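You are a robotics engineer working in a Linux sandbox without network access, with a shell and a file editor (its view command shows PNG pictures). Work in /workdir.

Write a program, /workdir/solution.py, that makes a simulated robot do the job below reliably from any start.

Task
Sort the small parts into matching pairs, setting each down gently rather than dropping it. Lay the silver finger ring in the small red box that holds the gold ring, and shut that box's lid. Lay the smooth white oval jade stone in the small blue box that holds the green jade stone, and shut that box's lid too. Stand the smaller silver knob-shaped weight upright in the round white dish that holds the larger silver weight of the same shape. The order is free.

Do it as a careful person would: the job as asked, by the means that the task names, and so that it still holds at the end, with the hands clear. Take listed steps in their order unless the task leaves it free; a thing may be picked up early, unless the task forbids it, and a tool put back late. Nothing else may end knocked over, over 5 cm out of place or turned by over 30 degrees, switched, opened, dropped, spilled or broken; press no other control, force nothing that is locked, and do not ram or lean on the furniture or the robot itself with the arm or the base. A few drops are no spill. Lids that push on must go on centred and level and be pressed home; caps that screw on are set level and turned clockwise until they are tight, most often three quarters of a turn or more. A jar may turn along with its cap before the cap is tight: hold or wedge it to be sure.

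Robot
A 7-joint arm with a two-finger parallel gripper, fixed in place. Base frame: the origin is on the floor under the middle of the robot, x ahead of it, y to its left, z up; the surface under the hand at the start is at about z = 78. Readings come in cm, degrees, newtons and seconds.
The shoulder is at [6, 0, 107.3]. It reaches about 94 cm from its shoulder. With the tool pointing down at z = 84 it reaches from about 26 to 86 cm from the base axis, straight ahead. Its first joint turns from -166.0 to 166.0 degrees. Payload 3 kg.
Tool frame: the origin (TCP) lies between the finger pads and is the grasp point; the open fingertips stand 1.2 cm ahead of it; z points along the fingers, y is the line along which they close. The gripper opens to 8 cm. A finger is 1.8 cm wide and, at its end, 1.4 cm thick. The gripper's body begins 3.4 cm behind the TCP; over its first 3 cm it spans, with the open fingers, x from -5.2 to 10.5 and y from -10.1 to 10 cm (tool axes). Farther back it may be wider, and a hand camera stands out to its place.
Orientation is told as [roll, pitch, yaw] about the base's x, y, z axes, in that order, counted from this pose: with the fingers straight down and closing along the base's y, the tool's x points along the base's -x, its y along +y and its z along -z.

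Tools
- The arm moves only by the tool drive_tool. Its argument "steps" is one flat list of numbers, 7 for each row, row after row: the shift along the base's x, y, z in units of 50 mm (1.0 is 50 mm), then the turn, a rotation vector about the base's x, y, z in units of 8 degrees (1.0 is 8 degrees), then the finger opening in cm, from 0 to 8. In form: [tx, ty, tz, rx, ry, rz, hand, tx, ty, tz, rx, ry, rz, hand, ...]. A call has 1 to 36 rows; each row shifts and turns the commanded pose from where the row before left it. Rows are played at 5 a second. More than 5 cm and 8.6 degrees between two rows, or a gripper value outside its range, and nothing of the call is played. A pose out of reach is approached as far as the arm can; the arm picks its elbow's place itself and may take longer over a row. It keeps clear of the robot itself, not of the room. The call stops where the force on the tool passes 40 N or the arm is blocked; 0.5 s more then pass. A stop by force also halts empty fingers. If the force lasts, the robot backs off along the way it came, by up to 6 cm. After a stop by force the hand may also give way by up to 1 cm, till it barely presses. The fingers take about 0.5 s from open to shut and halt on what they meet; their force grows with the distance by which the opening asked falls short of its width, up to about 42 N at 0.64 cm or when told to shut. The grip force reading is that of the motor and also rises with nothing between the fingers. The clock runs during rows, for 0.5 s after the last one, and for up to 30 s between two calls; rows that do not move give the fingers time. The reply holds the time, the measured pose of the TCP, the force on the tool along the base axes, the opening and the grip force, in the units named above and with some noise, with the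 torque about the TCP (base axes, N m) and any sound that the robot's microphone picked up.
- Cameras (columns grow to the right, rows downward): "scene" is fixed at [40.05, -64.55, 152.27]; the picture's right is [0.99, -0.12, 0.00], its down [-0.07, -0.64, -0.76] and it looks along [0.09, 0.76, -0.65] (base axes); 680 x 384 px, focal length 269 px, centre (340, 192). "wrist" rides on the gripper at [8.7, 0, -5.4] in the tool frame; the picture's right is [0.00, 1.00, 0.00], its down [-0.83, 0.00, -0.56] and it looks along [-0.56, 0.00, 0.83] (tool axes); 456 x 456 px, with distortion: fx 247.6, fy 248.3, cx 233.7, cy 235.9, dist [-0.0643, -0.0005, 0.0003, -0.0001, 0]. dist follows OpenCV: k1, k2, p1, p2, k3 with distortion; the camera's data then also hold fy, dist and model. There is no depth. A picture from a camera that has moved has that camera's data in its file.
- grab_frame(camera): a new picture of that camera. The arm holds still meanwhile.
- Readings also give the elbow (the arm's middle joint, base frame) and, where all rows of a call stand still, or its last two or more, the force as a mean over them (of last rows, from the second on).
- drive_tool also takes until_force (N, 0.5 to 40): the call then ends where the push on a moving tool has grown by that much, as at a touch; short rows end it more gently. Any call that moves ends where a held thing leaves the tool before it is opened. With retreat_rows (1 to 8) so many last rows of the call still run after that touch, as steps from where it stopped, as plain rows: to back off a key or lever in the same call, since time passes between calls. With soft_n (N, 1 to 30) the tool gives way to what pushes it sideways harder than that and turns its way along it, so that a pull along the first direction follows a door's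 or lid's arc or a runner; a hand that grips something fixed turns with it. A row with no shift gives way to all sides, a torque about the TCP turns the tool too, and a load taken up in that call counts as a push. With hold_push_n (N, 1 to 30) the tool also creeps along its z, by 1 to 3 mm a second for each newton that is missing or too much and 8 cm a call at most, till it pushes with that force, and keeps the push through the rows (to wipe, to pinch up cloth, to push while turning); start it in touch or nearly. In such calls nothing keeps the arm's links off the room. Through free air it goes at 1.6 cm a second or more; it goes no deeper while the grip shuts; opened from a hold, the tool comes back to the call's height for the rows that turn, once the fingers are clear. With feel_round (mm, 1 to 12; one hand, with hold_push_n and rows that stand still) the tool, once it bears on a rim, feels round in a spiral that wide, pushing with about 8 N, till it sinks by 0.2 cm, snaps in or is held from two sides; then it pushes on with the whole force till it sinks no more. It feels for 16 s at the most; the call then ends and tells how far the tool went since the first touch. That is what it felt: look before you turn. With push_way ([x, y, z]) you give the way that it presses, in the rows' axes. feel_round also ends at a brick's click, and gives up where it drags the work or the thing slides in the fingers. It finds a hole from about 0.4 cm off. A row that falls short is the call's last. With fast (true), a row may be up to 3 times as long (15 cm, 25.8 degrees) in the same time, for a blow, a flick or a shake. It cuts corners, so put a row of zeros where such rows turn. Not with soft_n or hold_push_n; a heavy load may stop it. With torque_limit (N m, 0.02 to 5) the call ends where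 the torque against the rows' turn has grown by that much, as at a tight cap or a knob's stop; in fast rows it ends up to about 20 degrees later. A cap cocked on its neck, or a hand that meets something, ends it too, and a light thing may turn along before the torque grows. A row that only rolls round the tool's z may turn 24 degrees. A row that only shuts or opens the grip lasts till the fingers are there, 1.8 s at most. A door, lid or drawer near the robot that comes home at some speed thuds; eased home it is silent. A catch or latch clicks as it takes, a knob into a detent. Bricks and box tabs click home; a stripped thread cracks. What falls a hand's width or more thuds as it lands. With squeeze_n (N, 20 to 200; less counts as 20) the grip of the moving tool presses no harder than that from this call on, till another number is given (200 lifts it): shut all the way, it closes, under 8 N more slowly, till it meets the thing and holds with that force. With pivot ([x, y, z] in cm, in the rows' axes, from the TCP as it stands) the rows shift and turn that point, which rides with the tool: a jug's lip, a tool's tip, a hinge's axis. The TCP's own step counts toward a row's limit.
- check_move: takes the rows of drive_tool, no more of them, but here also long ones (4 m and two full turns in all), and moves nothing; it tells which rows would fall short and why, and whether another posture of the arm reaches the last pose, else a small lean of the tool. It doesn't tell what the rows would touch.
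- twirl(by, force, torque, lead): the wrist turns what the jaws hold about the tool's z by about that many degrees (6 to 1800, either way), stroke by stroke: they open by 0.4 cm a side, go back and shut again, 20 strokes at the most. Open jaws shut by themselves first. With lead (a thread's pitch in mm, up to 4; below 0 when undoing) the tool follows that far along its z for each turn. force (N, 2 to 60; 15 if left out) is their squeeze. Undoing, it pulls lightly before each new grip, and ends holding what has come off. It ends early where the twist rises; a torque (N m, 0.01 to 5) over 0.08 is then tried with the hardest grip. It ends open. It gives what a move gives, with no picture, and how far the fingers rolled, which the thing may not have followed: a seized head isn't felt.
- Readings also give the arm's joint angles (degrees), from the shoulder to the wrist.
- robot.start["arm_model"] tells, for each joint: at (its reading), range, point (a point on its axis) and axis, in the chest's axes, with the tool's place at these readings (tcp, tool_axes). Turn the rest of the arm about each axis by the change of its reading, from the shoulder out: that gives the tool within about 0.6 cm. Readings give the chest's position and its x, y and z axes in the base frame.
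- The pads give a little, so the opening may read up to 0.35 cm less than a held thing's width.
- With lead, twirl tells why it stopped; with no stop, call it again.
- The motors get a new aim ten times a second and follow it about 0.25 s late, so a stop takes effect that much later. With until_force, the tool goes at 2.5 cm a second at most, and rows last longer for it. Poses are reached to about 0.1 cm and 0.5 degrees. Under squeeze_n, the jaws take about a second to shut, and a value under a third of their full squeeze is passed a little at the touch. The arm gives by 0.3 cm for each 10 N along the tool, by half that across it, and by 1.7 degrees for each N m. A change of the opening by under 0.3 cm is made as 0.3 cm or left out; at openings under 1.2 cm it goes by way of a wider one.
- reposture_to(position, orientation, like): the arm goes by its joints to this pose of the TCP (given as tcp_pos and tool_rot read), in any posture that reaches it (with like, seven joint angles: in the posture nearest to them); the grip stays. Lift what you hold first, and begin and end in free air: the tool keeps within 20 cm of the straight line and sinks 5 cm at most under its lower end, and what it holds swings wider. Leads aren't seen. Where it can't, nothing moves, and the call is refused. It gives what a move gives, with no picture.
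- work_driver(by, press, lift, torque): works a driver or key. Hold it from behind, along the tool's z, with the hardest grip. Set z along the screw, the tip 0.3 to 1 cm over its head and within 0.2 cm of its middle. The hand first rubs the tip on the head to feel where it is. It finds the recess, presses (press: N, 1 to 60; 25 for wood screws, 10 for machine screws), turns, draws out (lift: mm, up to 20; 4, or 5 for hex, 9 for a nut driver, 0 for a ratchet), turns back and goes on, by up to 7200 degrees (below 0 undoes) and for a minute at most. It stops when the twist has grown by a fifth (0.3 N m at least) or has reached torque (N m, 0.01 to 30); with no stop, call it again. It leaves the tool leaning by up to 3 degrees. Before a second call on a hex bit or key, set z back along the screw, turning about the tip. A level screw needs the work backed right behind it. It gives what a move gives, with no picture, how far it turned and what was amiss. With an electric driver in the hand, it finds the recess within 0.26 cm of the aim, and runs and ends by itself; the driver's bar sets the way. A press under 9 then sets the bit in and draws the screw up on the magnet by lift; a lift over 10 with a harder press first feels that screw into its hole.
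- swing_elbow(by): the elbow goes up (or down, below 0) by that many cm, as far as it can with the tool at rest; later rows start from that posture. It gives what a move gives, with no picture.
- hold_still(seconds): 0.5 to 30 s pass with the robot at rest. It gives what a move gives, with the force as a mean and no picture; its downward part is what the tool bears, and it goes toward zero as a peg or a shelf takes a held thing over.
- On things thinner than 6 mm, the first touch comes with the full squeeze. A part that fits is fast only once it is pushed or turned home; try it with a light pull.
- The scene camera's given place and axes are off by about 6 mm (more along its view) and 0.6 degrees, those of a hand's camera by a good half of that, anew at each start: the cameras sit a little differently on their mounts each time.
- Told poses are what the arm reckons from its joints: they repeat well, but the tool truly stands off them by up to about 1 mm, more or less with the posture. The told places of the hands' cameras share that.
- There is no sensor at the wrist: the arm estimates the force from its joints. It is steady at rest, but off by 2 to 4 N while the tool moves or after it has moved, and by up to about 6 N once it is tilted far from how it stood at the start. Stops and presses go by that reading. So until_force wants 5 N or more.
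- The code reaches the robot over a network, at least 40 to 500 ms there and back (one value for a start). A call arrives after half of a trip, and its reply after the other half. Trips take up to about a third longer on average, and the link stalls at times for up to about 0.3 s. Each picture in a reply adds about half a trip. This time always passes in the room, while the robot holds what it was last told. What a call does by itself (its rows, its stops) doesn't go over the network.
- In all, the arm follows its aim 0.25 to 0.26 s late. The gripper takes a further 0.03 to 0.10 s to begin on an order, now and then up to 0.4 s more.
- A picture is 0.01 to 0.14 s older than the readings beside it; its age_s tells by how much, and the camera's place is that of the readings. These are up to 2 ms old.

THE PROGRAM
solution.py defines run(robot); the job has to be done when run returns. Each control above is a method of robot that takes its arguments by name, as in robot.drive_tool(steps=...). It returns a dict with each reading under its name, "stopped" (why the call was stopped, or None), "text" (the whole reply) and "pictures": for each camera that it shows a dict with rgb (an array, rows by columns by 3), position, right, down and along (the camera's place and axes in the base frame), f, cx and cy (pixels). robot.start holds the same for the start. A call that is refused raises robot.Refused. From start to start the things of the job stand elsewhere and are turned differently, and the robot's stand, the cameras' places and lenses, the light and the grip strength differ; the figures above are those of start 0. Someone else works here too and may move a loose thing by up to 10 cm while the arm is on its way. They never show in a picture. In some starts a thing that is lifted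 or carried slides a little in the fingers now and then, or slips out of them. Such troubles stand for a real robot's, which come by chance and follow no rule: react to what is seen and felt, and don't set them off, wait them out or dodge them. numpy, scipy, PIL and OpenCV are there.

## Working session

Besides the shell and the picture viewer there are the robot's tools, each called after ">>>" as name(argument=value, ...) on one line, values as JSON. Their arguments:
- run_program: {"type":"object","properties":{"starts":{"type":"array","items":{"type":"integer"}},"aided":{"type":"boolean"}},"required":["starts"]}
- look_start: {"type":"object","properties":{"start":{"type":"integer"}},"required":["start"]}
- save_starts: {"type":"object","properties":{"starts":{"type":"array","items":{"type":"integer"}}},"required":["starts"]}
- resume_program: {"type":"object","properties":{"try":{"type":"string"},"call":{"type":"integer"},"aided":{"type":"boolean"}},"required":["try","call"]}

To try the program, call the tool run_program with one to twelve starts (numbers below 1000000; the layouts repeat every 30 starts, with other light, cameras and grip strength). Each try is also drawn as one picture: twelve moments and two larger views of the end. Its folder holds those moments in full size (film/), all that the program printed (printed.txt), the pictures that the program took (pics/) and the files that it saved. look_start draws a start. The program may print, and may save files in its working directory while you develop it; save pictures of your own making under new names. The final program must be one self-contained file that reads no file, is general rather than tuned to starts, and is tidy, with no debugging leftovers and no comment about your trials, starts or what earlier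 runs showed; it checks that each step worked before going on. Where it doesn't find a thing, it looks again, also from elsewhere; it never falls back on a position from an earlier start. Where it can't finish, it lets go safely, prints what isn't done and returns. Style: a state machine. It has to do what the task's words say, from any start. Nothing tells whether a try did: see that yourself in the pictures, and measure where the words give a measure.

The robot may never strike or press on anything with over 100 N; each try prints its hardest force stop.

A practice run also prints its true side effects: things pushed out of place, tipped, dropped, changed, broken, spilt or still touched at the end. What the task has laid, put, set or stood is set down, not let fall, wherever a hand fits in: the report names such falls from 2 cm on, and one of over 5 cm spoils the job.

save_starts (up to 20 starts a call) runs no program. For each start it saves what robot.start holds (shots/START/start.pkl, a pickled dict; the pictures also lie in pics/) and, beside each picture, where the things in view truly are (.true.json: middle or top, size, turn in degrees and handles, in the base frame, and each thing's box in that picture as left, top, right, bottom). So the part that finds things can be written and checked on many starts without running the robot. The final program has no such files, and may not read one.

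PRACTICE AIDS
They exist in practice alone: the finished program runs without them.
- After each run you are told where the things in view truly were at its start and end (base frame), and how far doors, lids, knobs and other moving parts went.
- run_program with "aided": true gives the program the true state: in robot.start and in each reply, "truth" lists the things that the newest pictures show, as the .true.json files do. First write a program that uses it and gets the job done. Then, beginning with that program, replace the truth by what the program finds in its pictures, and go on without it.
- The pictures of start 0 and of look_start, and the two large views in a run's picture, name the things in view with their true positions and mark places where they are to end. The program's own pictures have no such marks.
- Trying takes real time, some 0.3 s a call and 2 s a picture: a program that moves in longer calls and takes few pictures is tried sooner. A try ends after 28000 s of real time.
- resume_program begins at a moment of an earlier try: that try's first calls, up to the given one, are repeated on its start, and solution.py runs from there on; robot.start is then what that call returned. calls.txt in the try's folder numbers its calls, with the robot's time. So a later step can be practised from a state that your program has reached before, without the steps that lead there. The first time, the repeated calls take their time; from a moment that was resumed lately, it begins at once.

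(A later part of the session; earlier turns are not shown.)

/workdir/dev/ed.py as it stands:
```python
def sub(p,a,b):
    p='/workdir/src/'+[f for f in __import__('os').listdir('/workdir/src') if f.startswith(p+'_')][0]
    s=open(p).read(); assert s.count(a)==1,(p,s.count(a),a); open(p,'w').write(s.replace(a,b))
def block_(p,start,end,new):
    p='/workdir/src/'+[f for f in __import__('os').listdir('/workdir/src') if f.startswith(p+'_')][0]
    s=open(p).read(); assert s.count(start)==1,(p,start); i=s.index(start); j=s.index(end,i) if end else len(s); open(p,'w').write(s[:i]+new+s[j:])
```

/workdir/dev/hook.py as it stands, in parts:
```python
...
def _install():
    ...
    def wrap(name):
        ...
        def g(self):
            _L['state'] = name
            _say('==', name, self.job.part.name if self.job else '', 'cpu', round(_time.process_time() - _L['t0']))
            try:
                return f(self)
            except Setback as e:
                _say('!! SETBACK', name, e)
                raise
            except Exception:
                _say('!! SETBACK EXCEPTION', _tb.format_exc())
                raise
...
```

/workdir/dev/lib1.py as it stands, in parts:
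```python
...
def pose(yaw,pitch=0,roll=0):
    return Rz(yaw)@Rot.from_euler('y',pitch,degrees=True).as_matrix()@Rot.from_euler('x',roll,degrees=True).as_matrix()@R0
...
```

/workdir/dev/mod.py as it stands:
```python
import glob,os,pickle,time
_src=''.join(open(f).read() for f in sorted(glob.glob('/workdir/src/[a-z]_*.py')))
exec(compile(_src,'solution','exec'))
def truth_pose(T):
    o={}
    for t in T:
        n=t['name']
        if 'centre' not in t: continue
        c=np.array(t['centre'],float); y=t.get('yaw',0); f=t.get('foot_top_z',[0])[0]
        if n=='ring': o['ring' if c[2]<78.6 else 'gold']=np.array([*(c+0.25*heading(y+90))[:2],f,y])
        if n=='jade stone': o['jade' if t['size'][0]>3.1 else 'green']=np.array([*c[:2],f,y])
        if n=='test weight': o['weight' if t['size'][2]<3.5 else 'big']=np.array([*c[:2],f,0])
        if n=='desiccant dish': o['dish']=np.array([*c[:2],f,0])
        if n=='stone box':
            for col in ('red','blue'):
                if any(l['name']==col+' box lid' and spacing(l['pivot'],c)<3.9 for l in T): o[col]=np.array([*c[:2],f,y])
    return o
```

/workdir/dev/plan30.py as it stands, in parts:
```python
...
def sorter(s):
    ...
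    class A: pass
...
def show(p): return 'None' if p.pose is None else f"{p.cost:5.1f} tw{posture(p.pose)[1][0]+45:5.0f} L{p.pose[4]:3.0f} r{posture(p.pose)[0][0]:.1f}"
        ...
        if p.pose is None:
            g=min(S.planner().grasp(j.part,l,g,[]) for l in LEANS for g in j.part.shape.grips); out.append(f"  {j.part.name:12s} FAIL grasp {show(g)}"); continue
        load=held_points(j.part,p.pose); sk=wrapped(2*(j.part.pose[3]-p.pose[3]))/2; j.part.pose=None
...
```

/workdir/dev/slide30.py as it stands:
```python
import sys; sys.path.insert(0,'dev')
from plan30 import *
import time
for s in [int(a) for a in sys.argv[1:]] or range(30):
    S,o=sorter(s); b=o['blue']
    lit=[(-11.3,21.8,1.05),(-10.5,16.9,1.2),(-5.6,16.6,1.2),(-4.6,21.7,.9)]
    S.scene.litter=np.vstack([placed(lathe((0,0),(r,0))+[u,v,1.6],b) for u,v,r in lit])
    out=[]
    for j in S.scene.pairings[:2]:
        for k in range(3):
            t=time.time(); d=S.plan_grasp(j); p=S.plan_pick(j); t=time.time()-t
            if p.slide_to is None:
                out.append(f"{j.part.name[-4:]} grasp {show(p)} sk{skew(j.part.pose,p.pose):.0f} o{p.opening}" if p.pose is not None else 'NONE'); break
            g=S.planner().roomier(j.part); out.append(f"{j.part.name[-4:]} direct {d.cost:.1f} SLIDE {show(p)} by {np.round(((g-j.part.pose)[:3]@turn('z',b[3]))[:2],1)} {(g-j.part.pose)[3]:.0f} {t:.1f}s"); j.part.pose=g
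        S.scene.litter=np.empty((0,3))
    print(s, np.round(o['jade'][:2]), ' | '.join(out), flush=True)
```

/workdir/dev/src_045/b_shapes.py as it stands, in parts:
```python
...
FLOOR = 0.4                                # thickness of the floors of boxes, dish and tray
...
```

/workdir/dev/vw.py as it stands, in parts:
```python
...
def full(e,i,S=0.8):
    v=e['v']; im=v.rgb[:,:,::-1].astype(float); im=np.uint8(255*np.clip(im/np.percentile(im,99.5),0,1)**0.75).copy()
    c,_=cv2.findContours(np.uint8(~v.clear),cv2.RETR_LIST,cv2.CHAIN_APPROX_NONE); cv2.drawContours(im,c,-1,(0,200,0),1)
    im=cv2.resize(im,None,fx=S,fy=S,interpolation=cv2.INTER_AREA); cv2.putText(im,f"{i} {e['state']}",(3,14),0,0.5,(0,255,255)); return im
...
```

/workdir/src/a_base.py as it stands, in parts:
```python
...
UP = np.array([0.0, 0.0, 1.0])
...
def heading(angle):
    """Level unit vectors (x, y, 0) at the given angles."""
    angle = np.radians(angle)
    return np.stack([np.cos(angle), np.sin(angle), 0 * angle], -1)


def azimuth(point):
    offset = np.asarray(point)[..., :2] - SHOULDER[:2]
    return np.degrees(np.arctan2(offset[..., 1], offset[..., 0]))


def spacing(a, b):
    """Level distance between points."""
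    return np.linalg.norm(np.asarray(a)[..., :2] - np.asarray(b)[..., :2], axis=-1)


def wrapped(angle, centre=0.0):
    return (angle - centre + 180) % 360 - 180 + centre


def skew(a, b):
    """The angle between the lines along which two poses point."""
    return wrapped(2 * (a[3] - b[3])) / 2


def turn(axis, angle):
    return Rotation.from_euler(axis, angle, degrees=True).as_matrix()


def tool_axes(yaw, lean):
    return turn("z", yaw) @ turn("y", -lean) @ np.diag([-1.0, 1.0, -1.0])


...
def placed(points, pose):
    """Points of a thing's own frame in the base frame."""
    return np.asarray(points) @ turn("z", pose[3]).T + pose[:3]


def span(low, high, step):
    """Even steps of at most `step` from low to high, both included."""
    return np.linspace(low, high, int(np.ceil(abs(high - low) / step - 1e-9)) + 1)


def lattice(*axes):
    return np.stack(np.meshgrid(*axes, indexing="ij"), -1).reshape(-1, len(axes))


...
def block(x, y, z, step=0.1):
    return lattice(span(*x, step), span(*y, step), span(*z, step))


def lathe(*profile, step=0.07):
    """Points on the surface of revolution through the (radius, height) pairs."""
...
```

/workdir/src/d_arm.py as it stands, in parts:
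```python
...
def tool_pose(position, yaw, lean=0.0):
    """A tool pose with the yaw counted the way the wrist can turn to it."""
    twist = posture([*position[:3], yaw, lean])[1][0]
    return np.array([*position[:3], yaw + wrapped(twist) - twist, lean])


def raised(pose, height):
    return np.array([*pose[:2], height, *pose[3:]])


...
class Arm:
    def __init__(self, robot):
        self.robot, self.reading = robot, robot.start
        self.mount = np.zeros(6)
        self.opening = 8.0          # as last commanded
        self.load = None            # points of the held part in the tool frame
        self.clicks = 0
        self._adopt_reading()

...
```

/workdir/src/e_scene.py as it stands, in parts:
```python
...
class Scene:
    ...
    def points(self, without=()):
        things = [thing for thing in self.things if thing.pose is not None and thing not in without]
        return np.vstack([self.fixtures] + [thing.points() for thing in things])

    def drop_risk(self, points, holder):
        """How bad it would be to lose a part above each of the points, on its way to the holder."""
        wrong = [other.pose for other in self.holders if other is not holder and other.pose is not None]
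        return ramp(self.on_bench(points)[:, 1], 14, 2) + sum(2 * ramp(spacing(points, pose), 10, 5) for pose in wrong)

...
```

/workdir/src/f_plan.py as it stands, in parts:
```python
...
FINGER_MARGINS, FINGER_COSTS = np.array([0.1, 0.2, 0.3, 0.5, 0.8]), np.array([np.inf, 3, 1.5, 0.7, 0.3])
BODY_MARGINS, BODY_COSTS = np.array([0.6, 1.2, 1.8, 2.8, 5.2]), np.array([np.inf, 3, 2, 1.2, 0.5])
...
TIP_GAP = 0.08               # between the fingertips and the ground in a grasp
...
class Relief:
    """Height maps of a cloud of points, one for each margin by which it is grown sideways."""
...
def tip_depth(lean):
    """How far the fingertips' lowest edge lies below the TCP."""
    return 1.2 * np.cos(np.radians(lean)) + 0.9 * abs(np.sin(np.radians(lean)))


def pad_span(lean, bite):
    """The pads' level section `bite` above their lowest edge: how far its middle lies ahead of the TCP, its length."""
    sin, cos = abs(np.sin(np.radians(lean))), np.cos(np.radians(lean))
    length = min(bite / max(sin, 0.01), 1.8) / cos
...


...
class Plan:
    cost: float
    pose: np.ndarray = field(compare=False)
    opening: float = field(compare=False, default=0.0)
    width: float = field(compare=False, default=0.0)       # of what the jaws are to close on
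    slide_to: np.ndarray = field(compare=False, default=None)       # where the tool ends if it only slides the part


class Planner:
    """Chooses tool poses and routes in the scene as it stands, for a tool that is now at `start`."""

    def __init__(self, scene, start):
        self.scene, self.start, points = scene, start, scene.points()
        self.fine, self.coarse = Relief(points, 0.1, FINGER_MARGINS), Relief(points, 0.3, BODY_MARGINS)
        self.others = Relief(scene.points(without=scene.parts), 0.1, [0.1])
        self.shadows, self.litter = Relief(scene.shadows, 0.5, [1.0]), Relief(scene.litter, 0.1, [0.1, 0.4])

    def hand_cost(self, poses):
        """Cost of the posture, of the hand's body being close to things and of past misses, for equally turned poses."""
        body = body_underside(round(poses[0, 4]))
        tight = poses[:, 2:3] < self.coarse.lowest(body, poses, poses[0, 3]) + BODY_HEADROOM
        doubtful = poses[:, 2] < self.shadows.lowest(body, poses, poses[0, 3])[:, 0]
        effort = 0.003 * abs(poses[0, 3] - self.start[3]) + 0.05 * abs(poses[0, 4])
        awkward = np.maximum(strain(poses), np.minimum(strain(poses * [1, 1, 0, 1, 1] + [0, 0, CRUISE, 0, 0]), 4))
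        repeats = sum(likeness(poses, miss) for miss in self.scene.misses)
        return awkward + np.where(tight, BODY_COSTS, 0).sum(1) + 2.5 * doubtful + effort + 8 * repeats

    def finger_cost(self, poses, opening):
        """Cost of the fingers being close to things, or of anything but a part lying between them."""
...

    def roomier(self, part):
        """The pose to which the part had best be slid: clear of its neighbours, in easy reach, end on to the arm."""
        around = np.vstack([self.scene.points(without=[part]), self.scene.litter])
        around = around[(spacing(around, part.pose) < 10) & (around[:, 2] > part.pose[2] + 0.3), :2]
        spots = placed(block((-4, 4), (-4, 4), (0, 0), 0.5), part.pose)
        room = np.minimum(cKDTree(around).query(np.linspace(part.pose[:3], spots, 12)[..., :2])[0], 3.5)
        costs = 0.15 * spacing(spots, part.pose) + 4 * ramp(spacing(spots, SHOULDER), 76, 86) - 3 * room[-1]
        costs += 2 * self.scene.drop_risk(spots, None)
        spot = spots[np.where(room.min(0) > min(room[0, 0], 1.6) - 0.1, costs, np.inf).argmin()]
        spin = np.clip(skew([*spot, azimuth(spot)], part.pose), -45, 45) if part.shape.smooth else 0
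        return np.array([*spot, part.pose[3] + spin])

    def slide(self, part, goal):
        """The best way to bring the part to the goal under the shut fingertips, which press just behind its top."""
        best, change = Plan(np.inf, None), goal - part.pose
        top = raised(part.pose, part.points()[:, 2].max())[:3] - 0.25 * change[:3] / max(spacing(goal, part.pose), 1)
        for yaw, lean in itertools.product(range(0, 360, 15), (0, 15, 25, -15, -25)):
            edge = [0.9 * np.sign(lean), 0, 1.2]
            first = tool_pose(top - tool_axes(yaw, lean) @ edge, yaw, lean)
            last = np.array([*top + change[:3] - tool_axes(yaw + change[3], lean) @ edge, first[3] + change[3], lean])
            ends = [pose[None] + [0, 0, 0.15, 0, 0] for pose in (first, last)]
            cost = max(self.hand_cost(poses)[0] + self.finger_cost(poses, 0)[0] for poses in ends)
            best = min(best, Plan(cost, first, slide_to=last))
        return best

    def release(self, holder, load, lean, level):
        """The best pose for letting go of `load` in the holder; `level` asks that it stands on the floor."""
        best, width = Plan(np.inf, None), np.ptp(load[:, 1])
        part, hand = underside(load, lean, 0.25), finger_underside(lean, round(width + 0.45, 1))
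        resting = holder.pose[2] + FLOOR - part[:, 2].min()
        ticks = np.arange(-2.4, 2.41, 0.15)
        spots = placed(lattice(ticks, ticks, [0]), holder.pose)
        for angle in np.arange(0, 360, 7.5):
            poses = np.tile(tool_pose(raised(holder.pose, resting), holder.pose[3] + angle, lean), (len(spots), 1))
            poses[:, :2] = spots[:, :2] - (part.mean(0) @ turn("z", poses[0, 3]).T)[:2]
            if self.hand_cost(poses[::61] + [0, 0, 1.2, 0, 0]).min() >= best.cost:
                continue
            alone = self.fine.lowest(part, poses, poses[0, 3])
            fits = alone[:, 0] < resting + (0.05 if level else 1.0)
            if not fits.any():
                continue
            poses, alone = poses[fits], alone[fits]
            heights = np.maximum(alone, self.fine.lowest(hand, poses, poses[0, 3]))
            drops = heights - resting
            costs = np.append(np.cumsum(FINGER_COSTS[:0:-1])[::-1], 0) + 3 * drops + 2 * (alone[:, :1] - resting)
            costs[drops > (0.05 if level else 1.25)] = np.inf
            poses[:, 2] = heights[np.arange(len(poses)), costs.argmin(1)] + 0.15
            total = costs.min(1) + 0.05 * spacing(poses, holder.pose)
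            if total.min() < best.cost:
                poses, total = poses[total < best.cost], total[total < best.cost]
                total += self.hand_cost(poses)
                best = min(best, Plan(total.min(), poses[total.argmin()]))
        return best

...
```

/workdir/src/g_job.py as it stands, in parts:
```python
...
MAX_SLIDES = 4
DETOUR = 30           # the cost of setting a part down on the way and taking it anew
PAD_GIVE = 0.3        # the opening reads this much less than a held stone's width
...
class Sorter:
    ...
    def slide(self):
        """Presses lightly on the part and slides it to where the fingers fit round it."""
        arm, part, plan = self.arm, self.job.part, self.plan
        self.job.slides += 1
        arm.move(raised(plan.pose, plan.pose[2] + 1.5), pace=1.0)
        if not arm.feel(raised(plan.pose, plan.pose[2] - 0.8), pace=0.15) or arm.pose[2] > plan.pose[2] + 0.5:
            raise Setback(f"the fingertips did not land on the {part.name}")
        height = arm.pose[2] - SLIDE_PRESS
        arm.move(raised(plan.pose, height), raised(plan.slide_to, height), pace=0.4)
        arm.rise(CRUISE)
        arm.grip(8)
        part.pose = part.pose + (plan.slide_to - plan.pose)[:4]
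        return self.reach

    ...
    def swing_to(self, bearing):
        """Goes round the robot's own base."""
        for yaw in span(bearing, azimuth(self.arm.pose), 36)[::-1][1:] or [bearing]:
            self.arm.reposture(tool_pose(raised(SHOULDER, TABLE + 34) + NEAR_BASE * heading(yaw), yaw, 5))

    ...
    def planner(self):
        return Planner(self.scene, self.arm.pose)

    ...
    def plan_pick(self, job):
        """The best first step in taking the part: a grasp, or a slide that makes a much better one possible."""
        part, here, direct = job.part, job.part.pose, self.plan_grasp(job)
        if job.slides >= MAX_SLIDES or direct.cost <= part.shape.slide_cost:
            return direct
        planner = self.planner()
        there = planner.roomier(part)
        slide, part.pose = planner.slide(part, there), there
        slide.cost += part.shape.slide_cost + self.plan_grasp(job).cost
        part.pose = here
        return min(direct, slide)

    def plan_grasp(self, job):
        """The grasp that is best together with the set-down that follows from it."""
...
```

```bash
cd /workdir && python - <<'E'
exec(open('dev/ed.py').read())
sub('g','''        for yaw in span(bearing, azimuth(self.arm.pose), 36)[::-1][1:] or [bearing]:
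''','''        start = azimuth(self.arm.pose)
        for yaw in np.linspace(start, bearing, 2 + int(abs(bearing - start) / 36))[1:]:
''')
block_('f','    def roomier(','    def release','''    def roomier(self, part):
        """The pose to which the part had best be slid: one that the hand fits round, with nothing on the way."""
        best, shape = Plan(np.inf, part.pose), part.shape
        around = np.vstack([self.points, self.scene.litter])
        around = around[(spacing(around, part.pose) < 10) & (around[:, 2] > part.pose[2] + 0.3), :2]
        spots = placed(block((-4, 4), (-4, 4), (0, 0), 0.4), part.pose)
        room = np.minimum(cKDTree(around).query(np.linspace(part.pose[:3], spots, 12)[..., :2])[0], 3.5)
        costs = 0.15 * spacing(spots, part.pose) + 2 * self.scene.drop_risk(spots, None) - 2 * room[-1]
        free = np.flatnonzero(room.min(0) > min(room[0, 0], 1.6) - 0.1)
        spots, costs = spots[free], costs[free]
        angle = min(shape.grip_turns, key=lambda option: option[1])[0]
        opening = np.ptp(shape.surface @ heading(angle + 90)) + 0.6
        for yaw, lean in itertools.product(range(0, 360, 15), (0, 15, 25, -25)):
            poses = np.tile(tool_pose(part.pose, yaw, lean), (len(spots), 1))
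            poses[:, :3] = spots + (TIP_GAP + tip_depth(lean)) * UP - pad_span(lean, shape.level)[0] * heading(yaw)
            spin = skew([*spots[0], yaw - angle], part.pose)
            total = costs + 0.03 * abs(spin) + 0.05 * abs(lean) + self.finger_cost(poses, opening)
            if total.min() < best.cost:
                total += self.hand_cost(poses)
                best = min(best, Plan(total.min(), np.append(spots[total.argmin()], part.pose[3] + spin)))
        return best.pose

    def slide(self, part, goal):
        """The best way to bring the part to the goal under the shut fingertips, which press just behind its top."""
        best, change = Plan(np.inf, None), goal - part.pose
        top = raised(part.pose, part.points()[:, 2].max())[:3] - 0.25 * change[:3] / max(spacing(goal, part.pose), 1)
        for yaw, lean in itertools.product(range(0, 360, 15), (0, 15, 25, -15, -25)):
            edge = [0.9 * np.sign(lean), 0, 1.2]
            first = tool_pose(top - tool_axes(yaw, lean) @ edge, yaw, lean)
            last = np.array([*top + change[:3] - tool_axes(yaw + change[3], lean) @ edge, first[3] + change[3], lean])
            way = np.linspace(first, last, 4)[:, None] + [0, 0, 0.15, 0, 0]
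            cost = max(self.hand_cost(poses)[0] + self.finger_cost(poses, 0)[0] for poses in way)
            best = min(best, Plan(cost, first, slide_to=last))
        return best

''')
sub('f','''    def __init__(self, scene, start):
        self.scene, self.start, points = scene, start, scene.points()
        self.fine, self.coarse = Relief(points, 0.1, FINGER_MARGINS), Relief(points, 0.3, BODY_MARGINS)
''','''    def __init__(self, scene, start, without=()):
        self.scene, self.start, self.points = scene, start, scene.points(without)
        self.fine, self.coarse = Relief(self.points, 0.1, FINGER_MARGINS), Relief(self.points, 0.3, BODY_MARGINS)
''')
sub('g','''        planner = self.planner()
        there =''','''        planner = Planner(self.scene, self.arm.pose, without=[part])
        there =''')
E
sed -i 's/g=S.planner().roomier(j.part)/g=Planner(S.scene,S.arm.pose,[j.part]).roomier(j.part)/' dev/slide30.py; sed -i 's/grasp(j.part,l,g,\[\])/grasp(j.part,l,g)/' dev/plan30.py
(python dev/slide30.py $(seq 0 14) > dev/p_a.txt 2>&1 &  python dev/slide30.py $(seq 15 29) > dev/p_b.txt 2>&1; wait); cat dev/p_a.txt dev/p_b.txt | sed 's/  */ /g' | cut -c1-260
```

```text
0 [30. 81.] jade direct 30.2 SLIDE 11.7 tw 137 L-25 r70.5 by [ 1. -4.4] -13 14.2s | jade grasp 8.6 tw 65 L 10 r70.8 sk5 o3.7 | ring grasp 7.1 tw 44 L 0 r51.4 sk-90 o4.0
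1 [20. 76.] jade direct 12.9 SLIDE 9.3 tw 11 L 0 r69.3 by [ 0.6 -1.3] 2 7.7s | jade grasp 8.2 tw 71 L 10 r66.5 sk10 o3.1 | ring grasp 9.8 tw -3 L 0 r45.6 sk-82 o4.0
2 [25. 71.] jade direct 12.1 SLIDE 10.0 tw 15 L 0 r65.6 by [ 0.6 -1.3] 2 7.9s | jade grasp 9.0 tw 102 L 15 r64.4 sk-10 o3.1 | ring grasp 14.3 tw 51 L-10 r30.9 sk-90 o4.0
3 [ 76. -25.] jade direct 12.1 SLIDE 9.2 tw 20 L 0 r66.4 by [ 0.6 -1.3] 2 6.2s | jade grasp 8.2 tw 82 L 10 r64.3 sk10 o3.1 | ring grasp 8.6 tw 152 L 10 r51.5 sk82 o4.0
4 [25. 81.] jade direct 18.3 SLIDE 11.2 tw 131 L-25 r69.4 by [ 0.5 -4.5] -13 4.6s | jade grasp 8.6 tw -103 L-10 r69.7 sk-10 o3.1 | ring grasp 11.9 tw 0 L 15 r56.0 sk66 o4.0
5 [25. 76.] jade direct 11.5 SLIDE 9.3 tw 14 L 0 r70.4 by [ 0.6 -1.3] 2 5.9s | jade grasp 8.2 tw 74 L 10 r67.8 sk10 o3.1 | ring grasp 8.3 tw -52 L 5 r33.1 sk-90 o4.0
6 [30. 71.] jade direct 11.7 SLIDE 9.8 tw 34 L 0 r67.0 by [ 0.6 -1.3] 2 7.5s | jade grasp 8.7 tw 80 L 10 r64.8 sk10 o3.1 | ring grasp 10.2 tw 70 L 10 r37.2 sk-74 o4.0
7 [25. 76.] jade direct 18.2 SLIDE 10.1 tw 134 L 0 r70.4 by [ 0.6 -1.3] 17 5.3s | jade grasp 8.7 tw 103 L 10 r69.6 sk-5 o2.6 | ring grasp 7.1 tw -72 L 0 r43.1 sk-90 o4.0
8 [25. 81.] jade direct 16.6 SLIDE 11.2 tw 131 L-25 r69.4 by [ 0.5 -4.5] -13 5.5s | jade grasp 8.5 tw 67 L 10 r69.3 sk0 o3.7 | ring grasp 7.8 tw -62 L 5 r54.8 sk-90 o4.0
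9 [30. 76.] jade direct 11.3 SLIDE 9.6 tw 23 L 15 r67.8 by [ 0.4 -1.7] 2 5.3s | jade grasp 7.9 tw 86 L 10 r69.6 sk0 o3.7 | ring grasp 11.9 tw 80 L-15 r55.0 sk74 o4.0
10 [25. 76.] jade direct 11.5 SLIDE 9.4 tw 14 L 0 r70.4 by [ 0.6 -1.3] 2 5.3s | jade grasp 8.3 tw 74 L 10 r67.8 sk10 o3.1 | ring grasp 15.4 tw 72 L 5 r64.0 sk66 o4.0
11 [25. 76.] jade direct 18.2 SLIDE 11.0 tw 164 L 0 r70.4 by [ 0.9 -1.5] 2 5.4s | jade grasp 9.1 tw 70 L-15 r70.2 sk-5 o3.7 | ring grasp 24.7 tw 27 L-40 r46.4 sk-90 o4.0
12 [68. 40.] jade direct 11.7 SLIDE 9.3 tw 13 L 0 r65.5 by [ 0.6 -1.3] 2 7.1s | jade grasp 8.2 tw 85 L 10 r63.3 sk0 o3.7 | ring grasp 16.7 tw -93 L 10 r50.3 sk-82 o4.0
13 [25. 76.] jade direct 13.3 SLIDE 9.6 tw -16 L 0 r70.4 by [ 0.6 -1.3] -13 7.6s | jade grasp 8.5 tw 69 L 10 r67.5 sk0 o3.7 | ring grasp 12.4 tw 57 L 5 r48.3 sk-82 o4.0
14 [ 71. -20.] jade direct 11.5 SLIDE 9.3 tw 17 L 0 r60.1 by [ 0.6 -1.3] 2 6.7s | jade grasp 8.3 tw 82 L 10 r57.9 sk10 o3.1 | ring grasp 9.8 tw 151 L 10 r49.2 sk-90 o4.0
15 [20. 81.] jade direct 13.7 SLIDE 10.1 tw 13 L 15 r70.1 by [ 0.7 -4.2] 2 15.2s | jade grasp 8.3 tw 84 L 10 r69.5 sk-5 o3.7 | ring grasp 12.7 tw 44 L 20 r51.0 sk-66 o4.0
16 [65. 36.] jade direct 11.6 SLIDE 9.3 tw 13 L 0 r60.7 by [ 0.6 -1.3] 2 8.6s | jade grasp 8.3 tw 78 L 10 r58.2 sk10 o3.1 | ring grasp 7.1 tw 28 L 0 r34.0 sk-90 o4.0
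17 [20. 76.] jade direct 12.9 SLIDE 9.2 tw 11 L 0 r69.3 by [ 0.6 -1.3] 2 5.6s | jade grasp 8.2 tw 71 L 10 r66.5 sk10 o3.1 | NONE
18 [25. 76.] jade grasp 28.0 tw 32 L 0 r70.3 sk40 o3.0 | ring grasp 7.8 tw -18 L 10 r35.5 sk-90 o4.0
19 [25. 76.] jade direct 12.9 SLIDE 9.3 tw 14 L 0 r70.4 by [ 0.6 -1.3] 2 5.7s | jade grasp 8.2 tw 74 L 10 r67.8 sk10 o3.1 | NONE
20 [72. 43.] jade direct 12.9 SLIDE 9.3 tw 12 L 0 r70.4 by [ 0.6 -1.3] 2 6.0s | jade grasp 8.2 tw 81 L 10 r68.1 sk0 o3.7 | ring grasp 17.8 tw 187 L 25 r58.1 sk-74 o4.0
21 [30. 81.] jade direct 30.2 SLIDE 11.3 tw 183 L-25 r69.6 by [ 0.8 -2.4] -43 4.5s | jade grasp 8.6 tw 41 L 15 r70.4 sk-0 o3.0 | ring grasp 7.4 tw -1 L 0 r56.0 sk-82 o4.0
22 [20. 81.] jade direct 14.2 SLIDE 11.4 tw 137 L-15 r70.8 by [ 1.2 -4.1] 32 5.4s | jade grasp 8.7 tw -91 L 10 r70.1 sk5 o3.7 | ring grasp 31.9 tw 55 L-45 r64.5 sk0 o5.0
23 [30. 71.] jade direct 11.5 SLIDE 9.3 tw 19 L 0 r67.0 by [ 0.6 -1.3] 2 6.7s | jade grasp 8.2 tw 80 L 10 r64.8 sk10 o3.1 | ring grasp 9.9 tw 29 L-15 r59.2 sk-90 o4.0
24 [68. 32.] jade direct 11.6 SLIDE 9.3 tw 17 L 0 r61.9 by [ 0.6 -1.3] 2 7.7s | jade grasp 8.3 tw 82 L 10 r59.7 sk10 o3.1 | NONE
25 [20. 71.] jade direct 11.4 SLIDE 9.3 tw 11 L 0 r64.4 by [ 0.6 -1.3] 2 7.4s | jade grasp 8.3 tw 74 L 10 r61.7 sk10 o3.1 | ring grasp 8.4 tw 32 L 10 r31.8 sk90 o4.0
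26 [25. 76.] jade direct 11.1 SLIDE 8.9 tw 14 L 0 r70.4 by [ 0.6 -1.3] 2 6.4s | jade grasp 7.8 tw 70 L 0 r69.2 sk5 o3.7 | ring grasp 14.7 tw 134 L 5 r62.6 sk-90 o4.0
27 [30. 76.] jade direct 12.6 SLIDE 9.6 tw 4 L 15 r67.6 by [ 0.4 -1.7] 2 5.3s | jade grasp 7.8 tw 86 L 10 r69.6 sk0 o3.7 | ring grasp 11.6 tw 39 L 0 r44.5 sk-90 o4.0
28 [30. 76.] jade direct 12.8 SLIDE 9.7 tw 23 L 15 r67.8 by [ 0.4 -1.7] 2 7.0s | jade grasp 7.9 tw 86 L 10 r69.6 sk0 o3.7 | ring grasp 17.9 tw 43 L 20 r59.2 sk74 o2.7
29 [20. 71.] jade direct 11.7 SLIDE 10.2 tw 116 L 0 r64.4 by [ 0.6 -1.3] 17 6.0s | jade grasp 8.8 tw 89 L 10 r62.6 sk10 o3.1 | ring grasp 10.6 tw -96 L 5 r42.3 sk66 o4.0
```

```bash
cd /workdir && sed -i "s#glob.glob('/workdir/src/\[a-z\]_\*.py')#glob.glob(os.environ.get('SRC','/workdir/src')+'/[a-z]_*.py')#" dev/mod.py && sed 's/g=Planner(S.scene,S.arm.pose,\[j.part\]).roomier(j.part)/g=S.planner().roomier(j.part)/' dev/slide30.py > dev/t56.py && (SRC=/workdir/dev/src_045 python dev/t56.py 0 1 2 3 7 11 12 17 18 19 21 22 | sed 's/  */ /g' | cut -c1-200) & cd /workdir; cat > dev/t57.py <<'E'
import sys; sys.path.insert(0,'dev')
from plan30 import *
S,o=sorter(18); b=o['blue']; j=S.scene.pairings[0]
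lit=[(-11.3,21.8,1.05),(-10.5,16.9,1.2),(-5.6,16.6,1.2),(-4.6,21.7,.9)]
S.scene.litter=np.vstack([placed(lathe((0,0),(r,0))+[u,v,1.6],b) for u,v,r in lit])
P=Planner(S.scene,S.arm.pose,[j.part]); g=P.roomier(j.part); print(j.part.pose,g,show(P.slide(j.part,g)), o['weight'],o['ring'],o['red'])
j.part.pose=g; print(show(S.plan_grasp(j)))
E
python dev/t57.py; wait
```

```text
[ 25.4  76.3  78.4 148. ] [25.9937223  74.98565841 78.4        60.        ] None [73.1 52.2 78.   0. ] [  9.96048047  46.44257393  78.         -14.        ] [ 18.8  61.8  78.  -24. ]
 10.1 tw  160 L  0 r69.4
0 [30. 81.] jade direct 30.2 SLIDE 12.0 tw 158 L-25 r69.8 by [ 0.5 -3.9] -45 10.3s | jade grasp 8.8 tw 40 L 15 r68.8 sk0 o3.0 | ring grasp 7.1 tw 44 L 0 r51.4 sk-90 o4.0
1 [20. 76.] jade direct 12.9 SLIDE 9.0 tw 26 L 0 r69.3 by [ 0.5 -2.1] -45 4.9s | jade grasp 7.9 tw 27 L 5 r65.5 sk-0 o3.0 | ring grasp 9.8 tw -3 L 0 r45.6 sk-82 o4.0
2 [25. 71.] jade direct 12.1 SLIDE 10.9 tw 30 L 0 r65.6 by [ 0.7 -1.6] -45 6.9s | jade grasp 9.8 tw 43 L 5 r62.7 sk-10 o3.1 | ring grasp 14.3 tw 51 L-10 r30.9 sk-90 o4.0
3 [ 76. -25.] jade direct 12.1 SLIDE 9.2 tw 50 L 0 r66.4 by [ 0.7 -1.6] -45 5.0s | jade grasp 8.1 tw 30 L 10 r62.0 sk10 o3.1 | ring grasp 8.6 tw 152 L 10 r51.5 sk82 o4.0
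7 [25. 76.] jade direct 18.2 SLIDE 13.4 tw 164 L 0 r70.4 by [ 1.1 -3. ] -45 3.5s | jade direct 11.9 SLIDE 11.6 tw 121 L 0 r67.5 by [0. 0.] -29 3.5s | jade grasp 9.9 tw 0 L 0 r67.6 sk0 o3.0 | ring gras
11 [25. 76.] jade grasp 18.2 tw 61 L 5 r69.1 sk15 o2.5 | ring grasp 24.7 tw 27 L-40 r46.4 sk-90 o4.0
12 [68. 40.] jade direct 11.7 SLIDE 9.3 tw 43 L 0 r65.5 by [ 0.7 -1.6] -45 6.4s | jade grasp 8.2 tw 21 L 10 r60.8 sk10 o3.1 | ring grasp 16.7 tw -93 L 10 r50.3 sk-82 o4.0
17 [20. 76.] jade direct 12.9 SLIDE 9.1 tw 26 L 0 r69.3 by [ 0.5 -2.1] -45 4.5s | jade grasp 8.0 tw 27 L 5 r65.5 sk-0 o3.0 | NONE
18 [25. 76.] jade direct 28.0 SLIDE 19.0 tw 179 L 0 r70.4 by [ 1.1 -3. ] -45 2.6s | jade grasp 10.9 tw 193 L 5 r69.7 sk15 o3.1 | ring grasp 7.8 tw -7 L 10 r35.4 sk-90 o4.0
19 [25. 76.] jade direct 12.9 SLIDE 8.8 tw 29 L 0 r70.4 by [ 1.1 -3. ] -45 4.3s | jade grasp 7.7 tw 35 L 10 r64.7 sk0 o3.0 | NONE
21 [30. 81.] jade direct 30.2 SLIDE 10.8 tw 158 L-25 r69.8 by [ 0.5 -3.9] -45 3.5s | jade grasp 8.1 tw 24 L 10 r69.7 sk10 o3.1 | ring grasp 7.4 tw -1 L 0 r56.0 sk-82 o4.0
22 [20. 81.] jade direct 14.2 SLIDE 10.9 tw 174 L-15 r70.0 by [ 1.4 -4.4] -45 4.0s | jade grasp 8.6 tw 18 L 10 r66.8 sk10 o3.1 | ring grasp 31.9 tw 55 L-45 r64.5 sk0 o5.0
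```

```bash
cd /workdir && python - <<'E'
exec(open('dev/ed.py').read())
block_('f','    def roomier(','    def release','''    def roomier(self, part):
        """Poses that the part could be slid to and that the hand fits round: the best for each turn of the part."""
        goals, shape = {}, part.shape
        around = np.vstack([self.points, self.scene.litter])
        around = around[(spacing(around, part.pose) < 10) & (around[:, 2] > part.pose[2] + 0.3), :2]
        ticks = 4 * np.sinh(span(-1, 1, 0.125) * 1.4) / np.sinh(1.4)
        spots = placed(lattice(ticks, ticks, [0]), part.pose)
        room = np.minimum(cKDTree(around).query(np.linspace(part.pose[:3], spots, 12)[..., :2])[0], 3.5)
        costs = 0.15 * spacing(spots, part.pose) + 2 * self.scene.drop_risk(spots, None) - 2 * room[-1]
        open_way = room.min(0) > min(room[0, 0], 1.6) - 0.1
        spots, costs = spots[open_way], costs[open_way]
        angle = min(shape.grip_turns, key=lambda option: option[1])[0]
        opening = np.ptp(shape.surface @ heading(angle + 90)) + 0.6
        for yaw, lean in itertools.product(range(0, 360, 15), (0, 15, 25, -25)):
            poses = np.tile(tool_pose(part.pose, yaw, lean), (len(spots), 1))
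            poses[:, :3] = spots + (TIP_GAP + tip_depth(lean)) * UP - pad_span(lean, shape.level)[0] * heading(yaw)
            spin = round(skew([*spots[0], yaw - angle], part.pose))
            total = costs + 0.03 * abs(spin) + 0.05 * abs(lean) + self.hand_cost(poses) + self.finger_cost(poses, opening)
            goal = Plan(total.min(), np.append(spots[total.argmin()], part.pose[3] + spin))
            goals[spin] = min(goal, goals.get(spin, goal))
        return sorted(goal for goal in goals.values() if goal.cost < np.inf)

    def slide(self, part):
        """The best way to slide the part to a roomier place under the shut fingertips, which press behind its top."""
        best = Plan(np.inf, None)
        for goal in self.roomier(part):
            change = goal.pose - part.pose
            behind = 0.25 * change[:3] / max(spacing(goal.pose, part.pose), 1)
            top = raised(part.pose, part.points()[:, 2].max())[:3] - behind
            for yaw, lean in itertools.product(range(0, 360, 15), (0, 15, 25, -15, -25)):
                edge, spun = [0.9 * np.sign(lean), 0, 1.2], yaw + change[3]
                first = tool_pose(top - tool_axes(yaw, lean) @ edge, yaw, lean)
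                last = np.array([*top + change[:3] - tool_axes(spun, lean) @ edge, first[3] + change[3], lean])
                cost = goal.cost
                for poses in np.linspace(first, last, 4)[:, None] + [0, 0, 0.15, 0, 0]:
                    if cost < best.cost:
                        cost = max(cost, goal.cost + self.hand_cost(poses)[0] + self.finger_cost(poses, 0)[0])
                best = min(best, Plan(cost, first, slide_to=last))
        return best

''')
E
grep -n "def plan_pick" -A14 src/g_job.py
```

```text
338:    def plan_pick(self, job):
339-        """The best first step in taking the part: a grasp, or a slide that makes a much better one possible."""
340-        part, here, direct = job.part, job.part.pose, self.plan_grasp(job)
341-        if job.slides >= MAX_SLIDES or direct.cost <= part.shape.slide_cost:
342-            return direct
343-        planner = Planner(self.scene, self.arm.pose, without=[part])
344-        there = planner.roomier(part)
345-        slide, part.pose = planner.slide(part, there), there
346-        slide.cost += part.shape.slide_cost + self.plan_grasp(job).cost
347-        part.pose = here
348-        return min(direct, slide)
349-
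350-    def plan_grasp(self, job):
351-        """The grasp that is best together with the set-down that follows from it."""
352-        planner, part, best, easiest = self.planner(), job.part, Plan(np.inf, None), np.inf
```

```bash
cd /workdir && python - <<'E'
exec(open('dev/ed.py').read())
block_('f','    def slide(','    def release','''    def slide(self, part):
        """The best way to slide the part to a roomier place under the shut fingertips, which press behind its top."""
        best, least = Plan(np.inf, None, part_to=part.pose), np.inf
        for goal in self.roomier(part):
            change = goal.pose - part.pose
            behind = 0.25 * change[:3] / max(spacing(goal.pose, part.pose), 1)
            top = raised(part.pose, part.points()[:, 2].max())[:3] - behind
            for yaw, lean in itertools.product(range(0, 360, 15), (0, 15, 25, -15, -25)):
                edge, spun, cost = [0.9 * np.sign(lean), 0, 1.2], yaw + change[3], 0
                first = tool_pose(top - tool_axes(yaw, lean) @ edge, yaw, lean)
                last = np.array([*top + change[:3] - tool_axes(spun, lean) @ edge, first[3] + change[3], lean])
                for poses in np.linspace(first, last, 4)[:, None] + [0, 0, 0.15, 0, 0]:
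                    if goal.cost + cost < least:
                        cost = max(cost, self.hand_cost(poses)[0] + self.finger_cost(poses, 0)[0])
                if goal.cost + cost < least:
                    best, least = Plan(cost, first, slide_to=last, part_to=goal.pose), goal.cost + cost
        return best

''')
sub('f','''    width: float = field(compare=False, default=0.0)       # of what the jaws are to close on
    slide_to: np.ndarray = field(compare=False, default=None)       # where the tool ends if it only slides the part
''','''    width: float = field(compare=False, default=0.0)                # of what the jaws are to close on
    slide_to: np.ndarray = field(compare=False, default=None)       # where the tool ends if it only slides the part
    part_to: np.ndarray = field(compare=False, default=None)        # where the part ends then
''')
sub('f','''            total = costs + 0.03 * abs(spin) + 0.05 * abs(lean) + self.hand_cost(poses) + self.finger_cost(poses, opening)
''','''            total = costs + self.hand_cost(poses) + self.finger_cost(poses, opening)
            total += 0.03 * abs(spin) + 0.05 * abs(lean)
''')
sub('f','''        """Cost of the posture, of the hand's body being close to things and of past misses, for equally turned poses."""''','''        """Cost of the posture, of the hand's body being close to things and of past misses; the poses turn alike."""''')
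block_('g','''        if job.slides >= MAX_SLIDES or''','    def plan_grasp','''        if job.slides >= MAX_SLIDES or direct.cost <= ROUTINE + part.shape.slide_cost:
            return direct
        slide = Planner(self.scene, self.arm.pose, without=[part]).slide(part)
        part.pose = slide.part_to
        slide.cost += part.shape.slide_cost + self.plan_grasp(job).cost
        part.pose = here
        return min(direct, slide)

''')
sub('g','''        part.pose = part.pose + (plan.slide_to - plan.pose)[:4]
''','''        part.pose = plan.part_to
''')
sub('g','DETOUR = 30  ','ROUTINE = 8           # the cost of taking and laying a part with nothing in the way\nDETOUR = 30  ')
E
sed -i 's/g=Planner(S.scene,S.arm.pose,\[j.part\]).roomier(j.part)/g=p.part_to/' dev/slide30.py
cat > dev/box30.py <<'E'
"""part fallen into its holder at a random place: can it be taken anew? box30.py job n"""
import sys; sys.path.insert(0,'dev')
from plan30 import *
k=int(sys.argv[1]); rng=np.random.default_rng(int(sys.argv[3]) if len(sys.argv)>3 else 0)
for n in range(int(sys.argv[2])):
    s=int(rng.integers(30)); S,o=sorter(s); j=S.scene.pairings[k]; h=j.holder
    for other in S.scene.pairings[:k]: other.holder.shape=other.holder.shapes[1]; other.part.pose=other.mate.pose=None
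    if k==2: j.part.shape=j.part.shapes[1]
    tree=cKDTree(np.vstack([h.points()[h.points()[:,2]>78.6],j.mate.points()])[:,:2] if k<2 else j.mate.points()[:,:2])
    while True:
        j.part.pose=np.array([*placed([*rng.uniform(-2.6,2.6,2),FLOOR],h.pose),rng.uniform(0,360)])
        if tree.query(j.part.points()[:,:2])[0].min()>0.06 and spacing(j.part.points(),h.pose).max()<(4.2 if k<2 else 3.6): break
    out=[]; rel=lambda p: np.round([*((p[:3]-h.pose[:3])@turn('z',h.pose[3]))[:2],wrapped(p[3]-h.pose[3])],1)
    out.append(str(rel(j.part.pose)))
    for q in range(3):
        t=time.time(); p=S.plan_pick(j); t=time.time()-t
        if p.slide_to is None:
            out.append(f"grasp {show(p)} sk{skew(j.part.pose,p.pose):.0f} o{p.opening}" if p.pose is not None else 'NONE'); break
        out.append(f"SLIDE {show(p)} to {rel(p.part_to)} {t:.0f}s"); j.part.pose=p.part_to
    print(s,' | '.join(out),flush=True)
E
(python dev/slide30.py 0 1 4 7 11 18 21 22 > dev/p_a.txt 2>&1 &  python dev/box30.py 1 14 > dev/p_b.txt 2>&1; wait); cat dev/p_a.txt dev/p_b.txt | sed 's/  */ /g' | cut -c1-220
```

```text
0 [30. 81.] jade direct 30.2 SLIDE 11.8 tw 137 L-25 r70.5 by [ 1. -4.5] -13 16.3s | jade grasp 8.7 tw 60 L 10 r70.5 sk10 o3.1 | ring grasp 7.1 tw 44 L 0 r51.4 sk-90 o4.0
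1 [20. 76.] jade direct 12.9 SLIDE 9.3 tw 11 L 0 r69.3 by [ 0.6 -1.2] 2 7.6s | jade grasp 8.2 tw 71 L 10 r66.6 sk10 o3.1 | ring grasp 9.8 tw -3 L 0 r45.6 sk-82 o4.0
4 [25. 81.] jade direct 18.3 SLIDE 10.8 tw -65 L 25 r70.6 by [ 0.5 -4.2] 2 5.1s | jade grasp 8.2 tw -98 L-10 r70.4 sk0 o3.7 | ring grasp 11.9 tw 0 L 15 r56.0 sk66 o4.0
7 [25. 76.] jade direct 18.2 SLIDE 10.2 tw 134 L 0 r70.4 by [ 0.6 -1.2] 17 5.1s | jade grasp 8.8 tw 89 L 10 r68.7 sk10 o3.1 | ring grasp 7.1 tw -72 L 0 r43.1 sk-90 o4.0
11 [25. 76.] jade direct 18.2 SLIDE 11.0 tw 164 L 0 r70.3 by [ 1. -1.5] 2 5.2s | jade grasp 9.1 tw 70 L-15 r70.2 sk-5 o3.7 | ring grasp 24.7 tw 27 L-40 r46.4 sk-90 o4.0
18 [25. 76.] jade direct 28.0 SLIDE 13.1 tw 134 L 0 r70.3 by [ 1.9 -3.1] 32 4.5s | jade grasp 9.9 tw 120 L 5 r68.8 sk-10 o3.8 | ring grasp 7.8 tw -18 L 10 r35.5 sk-90 o4.0
21 [30. 81.] jade direct 30.2 SLIDE 11.5 tw 158 L-25 r69.8 by [ 1. -4.5] -13 5.5s | jade grasp 8.8 tw 60 L 10 r70.5 sk10 o3.1 | ring grasp 7.4 tw -1 L 0 r56.0 sk-82 o4.0
22 [20. 81.] jade direct 14.2 SLIDE 10.7 tw -6 L 15 r70.0 by [ 1.4 -4. ] 17 5.5s | jade grasp 8.4 tw -82 L-15 r70.4 sk0 o3.7 | ring grasp 31.9 tw 55 L-45 r64.5 sk0 o5.0
25 [ 1.9 0.2 38.9] | NONE
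19 [ 1.7 1.5 54.2] | NONE
23 [ 0.9 -1.6 56.2] | NONE
26 [ 1.3 -0. 49.6] | NONE
6 [ 1.700e+00 -1.000e-01 1.527e+02] | NONE
23 [ 1.3 0.1 51.5] | NONE
8 [ 1.7 0.7 -138.7] | NONE
1 [ 1.8 -1.8 -74.7] | NONE
1 [ 1.4 -1. -123.9] | NONE
27 [ 1.3 1.9 129. ] | NONE
16 [ 0.9 1.1 23.1] | NONE
4 [ 1.9 -0.1 -4.5] | NONE
4 [ 1.6 0.5 -97.2] | NONE
22 [ 1.500e+00 -1.000e-01 1.421e+02] | NONE
```

```bash
cd /workdir && cat > dev/t58.py <<'E'
import sys; sys.path.insert(0,'dev')
from plan30 import *
k=int(sys.argv[1]); S,o=sorter(int(sys.argv[2])); j=S.scene.pairings[k]; h=j.holder
for other in S.scene.pairings[:k]: other.holder.shape=other.holder.shapes[1]; other.part.pose=other.mate.pose=None
P=Planner(S.scene,S.arm.pose,[j.part]); t=np.arange(-2.2,2.21,0.1); L=lattice(t,t,[FLOOR]); spots=placed(L,h.pose)
best=np.full(len(spots),np.inf); arg=np.zeros((len(spots),2)); op=float(sys.argv[3])
for a,lean in itertools.product(np.arange(0,360,7.5),(0,10,20,-10,-20)):
    yaw=h.pose[3]+a
    poses=np.tile(tool_pose(h.pose,yaw,lean),(len(spots),1)); poses[:,:3]=spots+(TIP_GAP+tip_depth(lean))*UP-pad_span(lean,0.4)[0]*heading(yaw)
    c=P.finger_cost(poses,op); ok=np.isfinite(c)
    if ok.any():
        c[ok]+=P.hand_cost(poses[ok]); b=c<best; best[b]=c[b]; arg[b]=a,lean
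B=best.reshape(len(t),-1); A=arg.reshape(len(t),-1,2)
for iy in range(len(t))[::-1]: print(f"{t[iy]:4.1f} "+''.join('.' if np.isinf(B[ix,iy]) else '0123456789abc'[int(A[ix,iy,0]%180//15)] for ix in range(len(t)))+'  '+''.join('.' if np.isinf(B[ix,iy]) else '0123456789abcdefghijklmnopqrstuvwxyz'[min(int(B[ix,iy]),35)] for ix in range(len(t))))
E
python dev/t58.py 1 25 2.7; grep -h "== place silver" -A12 runs/045_start2134/log.txt | grep -E "plan|find" | cut -c1-150
```

```text
 2.2 .............................................  .............................................
 2.1 .............................................  .............................................
 2.0 .............................................  .............................................
 1.9 .............................................  .............................................
 1.8 .............................................  .............................................
 1.7 .............................................  .............................................
 1.6 .............................................  .............................................
 1.5 .............................................  .............................................
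 1.4 .............................................  .............................................
 1.3 .............................................  .............................................
 1.2 .............................................  .............................................
 1.1 .............................................  .............................................
 1.0 .............................................  .............................................
 0.9 .............................................  .............................................
 0.8 .............................................  .............................................
 0.7 .............................................  .............................................
 0.6 .............................................  .............................................
 0.5 .............................................  .............................................
 0.4 .............................................  .............................................
 0.3 .............................................  .............................................
 0.2 .............................................  .............................................
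 0.1 .............................................  .............................................
 0.0 .............................................  .............................................
-0.1 .............................................  .............................................
-0.2 .............................................  .............................................
-0.3 .............................................  .............................................
-0.4 .............................................  .............................................
-0.5 .............................................  .............................................
-0.6 .............................................  .............................................
-0.7 .............................................  .............................................
-0.8 .............................................  .............................................
-0.9 .............................................  .............................................
-1.0 .............................................  .............................................
-1.1 .............................................  .............................................
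-1.2 .............................................  .............................................
-1.3 .............................................  .............................................
-1.4 .............................................  .............................................
-1.5 .............................................  .............................................
-1.6 .............................................  .............................................
-1.7 .............................................  .............................................
-1.8 .............................................  .............................................
-1.9 .............................................  .............................................
-2.0 .............................................  .............................................
-2.1 .............................................  .............................................
-2.2 .............................................  .............................................
  plan 7.8 [7.51, 49.05, 80.74, 61.88, 5.0] 0.0
  find red box OK 0.66 tilt 105 [8.52, 50.73, 78.0, -27.19] next - err [-0.08, -0.07, 0.0, -0.19]
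  find gold ring OK 0.52 tilt 0 [7.47, 51.33, 78.4, -28.12] next - err [-0.04, -0.09, 0.0, -1.12]
  plan 7.05 [7.73, 49.0, 80.67, 62.81, 5.0] 0.0
```

```bash
cd /workdir && ls -d runs/*/ | wc -l; for f in runs/0[1-4]*/; do if [ -f $f/log.txt ]; then grep -q DROPPED $f/log.txt && continue; n=$(grep -c -E "SETBACK.*(slipped|left|leav|no longer|lost)" $f/log.txt); [ $n -gt 0 ] && echo $f $(grep -B1 -E "SETBACK.*(slipped|left|leav|no longer|lost)" $f/log.txt | sed 's/F \[.*//; s/call//; s/!! SETBACK//; s/, /,/g' | cut -c1-70| tr '\n' ' '); elif [ -f $f/printed.txt ]; then grep -H -E "slipped|left|leav" $f/printed.txt | cut -c1-150; fi; done | cut -c1-330; ls -d runs/0[1-4]*/ | sed 's/.*start//' | sort -u | wc -l
```

```text
106
runs/019_start42/ #127 t374 12 [51.68,29.61,92.98] [-0.1,-4.9,62.2] place stopped in row 6: the held thing left the tool; the commanded p
runs/025_start44/ #175 t492 6 [57.16,-46.06,92.99] [0.1,-5.1,-80.1] pick the small weight has slipped out
runs/029_start108/ #164 t373 6 [72.9,51.89,92.38] [-0.1,15.1,-150.1] pick stopped in row 6: the held thing left the tool; the commanded po
runs/031_start219/ #89 t214 6 [30.77,75.9,88.9] [0.0,-5.2,128.7] pick stopped in row 4: the held thing left the tool; the commanded po
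runs/038_start2165//printed.txt:pick: the white jade has slipped out
runs/038_start2165//printed.txt:pick: the white jade has slipped out
runs/045_start2165/ #155 t407 6 [68.18,55.53,87.96] [0.0,9.9,-140.1] pick stopped in row 4: the held thing left the tool; the commanded po
runs/045_start2196/ #127 t311 4 [20.72,50.35,92.95] [-0.1,-9.7,106.1] place stopped in row 4: the held thing left the tool; the commanded p
63
```

```bash
cd /workdir && cat dev/drop30.py; grep -n -E "find small weight|== " runs/045_start2165/log.txt | cut -c1-130 | sed -n 14,44p
```

```text
"""feasibility of regrasping dropped parts: drop30.py part n seed"""
import sys; A=sys.argv[1:]; sys.argv=['x']; __name__='m'
exec(open('/workdir/dev/plan30.py').read())
def case(k,n):
    rng=np.random.default_rng(1000*k+n); s=n%30; S,o=sorter(s); j=S.scene.pairings[k]
    S.scene.bare=placed(lattice(span(-45,30,3),[-5,-2,1,4,7,10],[0]),o['blue'])
    for q in S.scene.pairings[:2]:
        if q is not j and (k==2 or rng.random()<0.5): q.holder.shape=q.holder.shapes[1]; q.part.pose=q.mate.pose=None
    a,b=j.part.pose.copy(),j.holder.pose; j.part.pose=None; tree=cKDTree(S.scene.points()[:,:2][S.scene.points()[:,2]<83])
    j.part.shape=j.part.shapes[-1]
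    while True:
        p=a+(b-a)*max(0,rng.uniform(-0.7,1)); p[:2]+=rng.normal(0,3.5,2); p[3]=rng.uniform(-180,180); p[2]=S.scene.ground(p); j.part.pose=p
        if tree.query(j.part.points()[::5,:2])[0].min()>0.1: return S,j,s
if A:
  k=int(A[0]); res=[]
  for n in range(int(A[2]),int(A[2])+int(A[1])):
    S,j,s=case(k,n); p=S.plan_pick(j); t=''
    if p.pose is None:
        g=min(S.planner().grasp(j.part,l,g,[]) for l in LEANS for g in j.part.shape.grips); t='nopark' if g.pose is not None else 'nograsp'
        near=min((cKDTree(q.points()[:,:2]).query(j.part.pose[:2])[0],q.name) for q in S.scene.holders+[S.scene.tray])
        print(n,t,'r%.0f'%spacing(j.part.pose,SHOULDER),'axis-az %.0f'%(wrapped(2*(j.part.pose[3]-azimuth(j.part.pose)))/2),'%.1f %s'%near,flush=True)
    res.append(p.cost)
  res=np.array(res); print('part',k,'n',len(res),'inf',np.isinf(res).sum(),'costs',np.sort(res[np.isfinite(res)]).round().astype(int).tolist())
183:== choose white jade cpu 135
184:== shut white jade cpu 139
206:== choose white jade cpu 141
207:== reach small weight cpu 145
213:  find small weight OK 0.28 tilt 0 [68.24, 55.55, 78.0, 0.0] next - err [0.04, 0.05, 0.0, 0.0]
221:== pick small weight cpu 151
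227:== recover small weight cpu 151
241:  find small weight NO 0.01 tilt 0 [55.39, 55.08, 78.0, 0.0] next 0.01 err [-12.91, -0.62, 0.4, 0.0]
246:  find small weight OK 0.13 tilt 90 [68.17, 55.67, 78.0, 93.75] next 0.02 err [-0.13, -0.03, 0.4, 93.75]
247:  find small weight OK 0.2 tilt 90 [68.17, 55.67, 78.0, 93.75] next - err [-0.13, -0.03, 0.4, 93.75]
248:== choose small weight cpu 163
249:== reach silver ring cpu 164
256:== recover silver ring cpu 166
269:== choose silver ring cpu 169
270:== reach silver ring cpu 171
285:== recover silver ring cpu 174
301:== choose silver ring cpu 177
302:== reach silver ring cpu 179
317:== recover silver ring cpu 183
332:== choose silver ring cpu 185
333:== reach silver ring cpu 187
348:== recover silver ring cpu 191
364:== choose silver ring cpu 194
365:== reach silver ring cpu 196
380:== recover silver ring cpu 200
394:== choose silver ring cpu 203
395:== reach silver ring cpu 205
415:== pick silver ring cpu 208
419:== recover silver ring cpu 208
421:== recover silver ring cpu 208
423:== recover silver ring cpu 208
```

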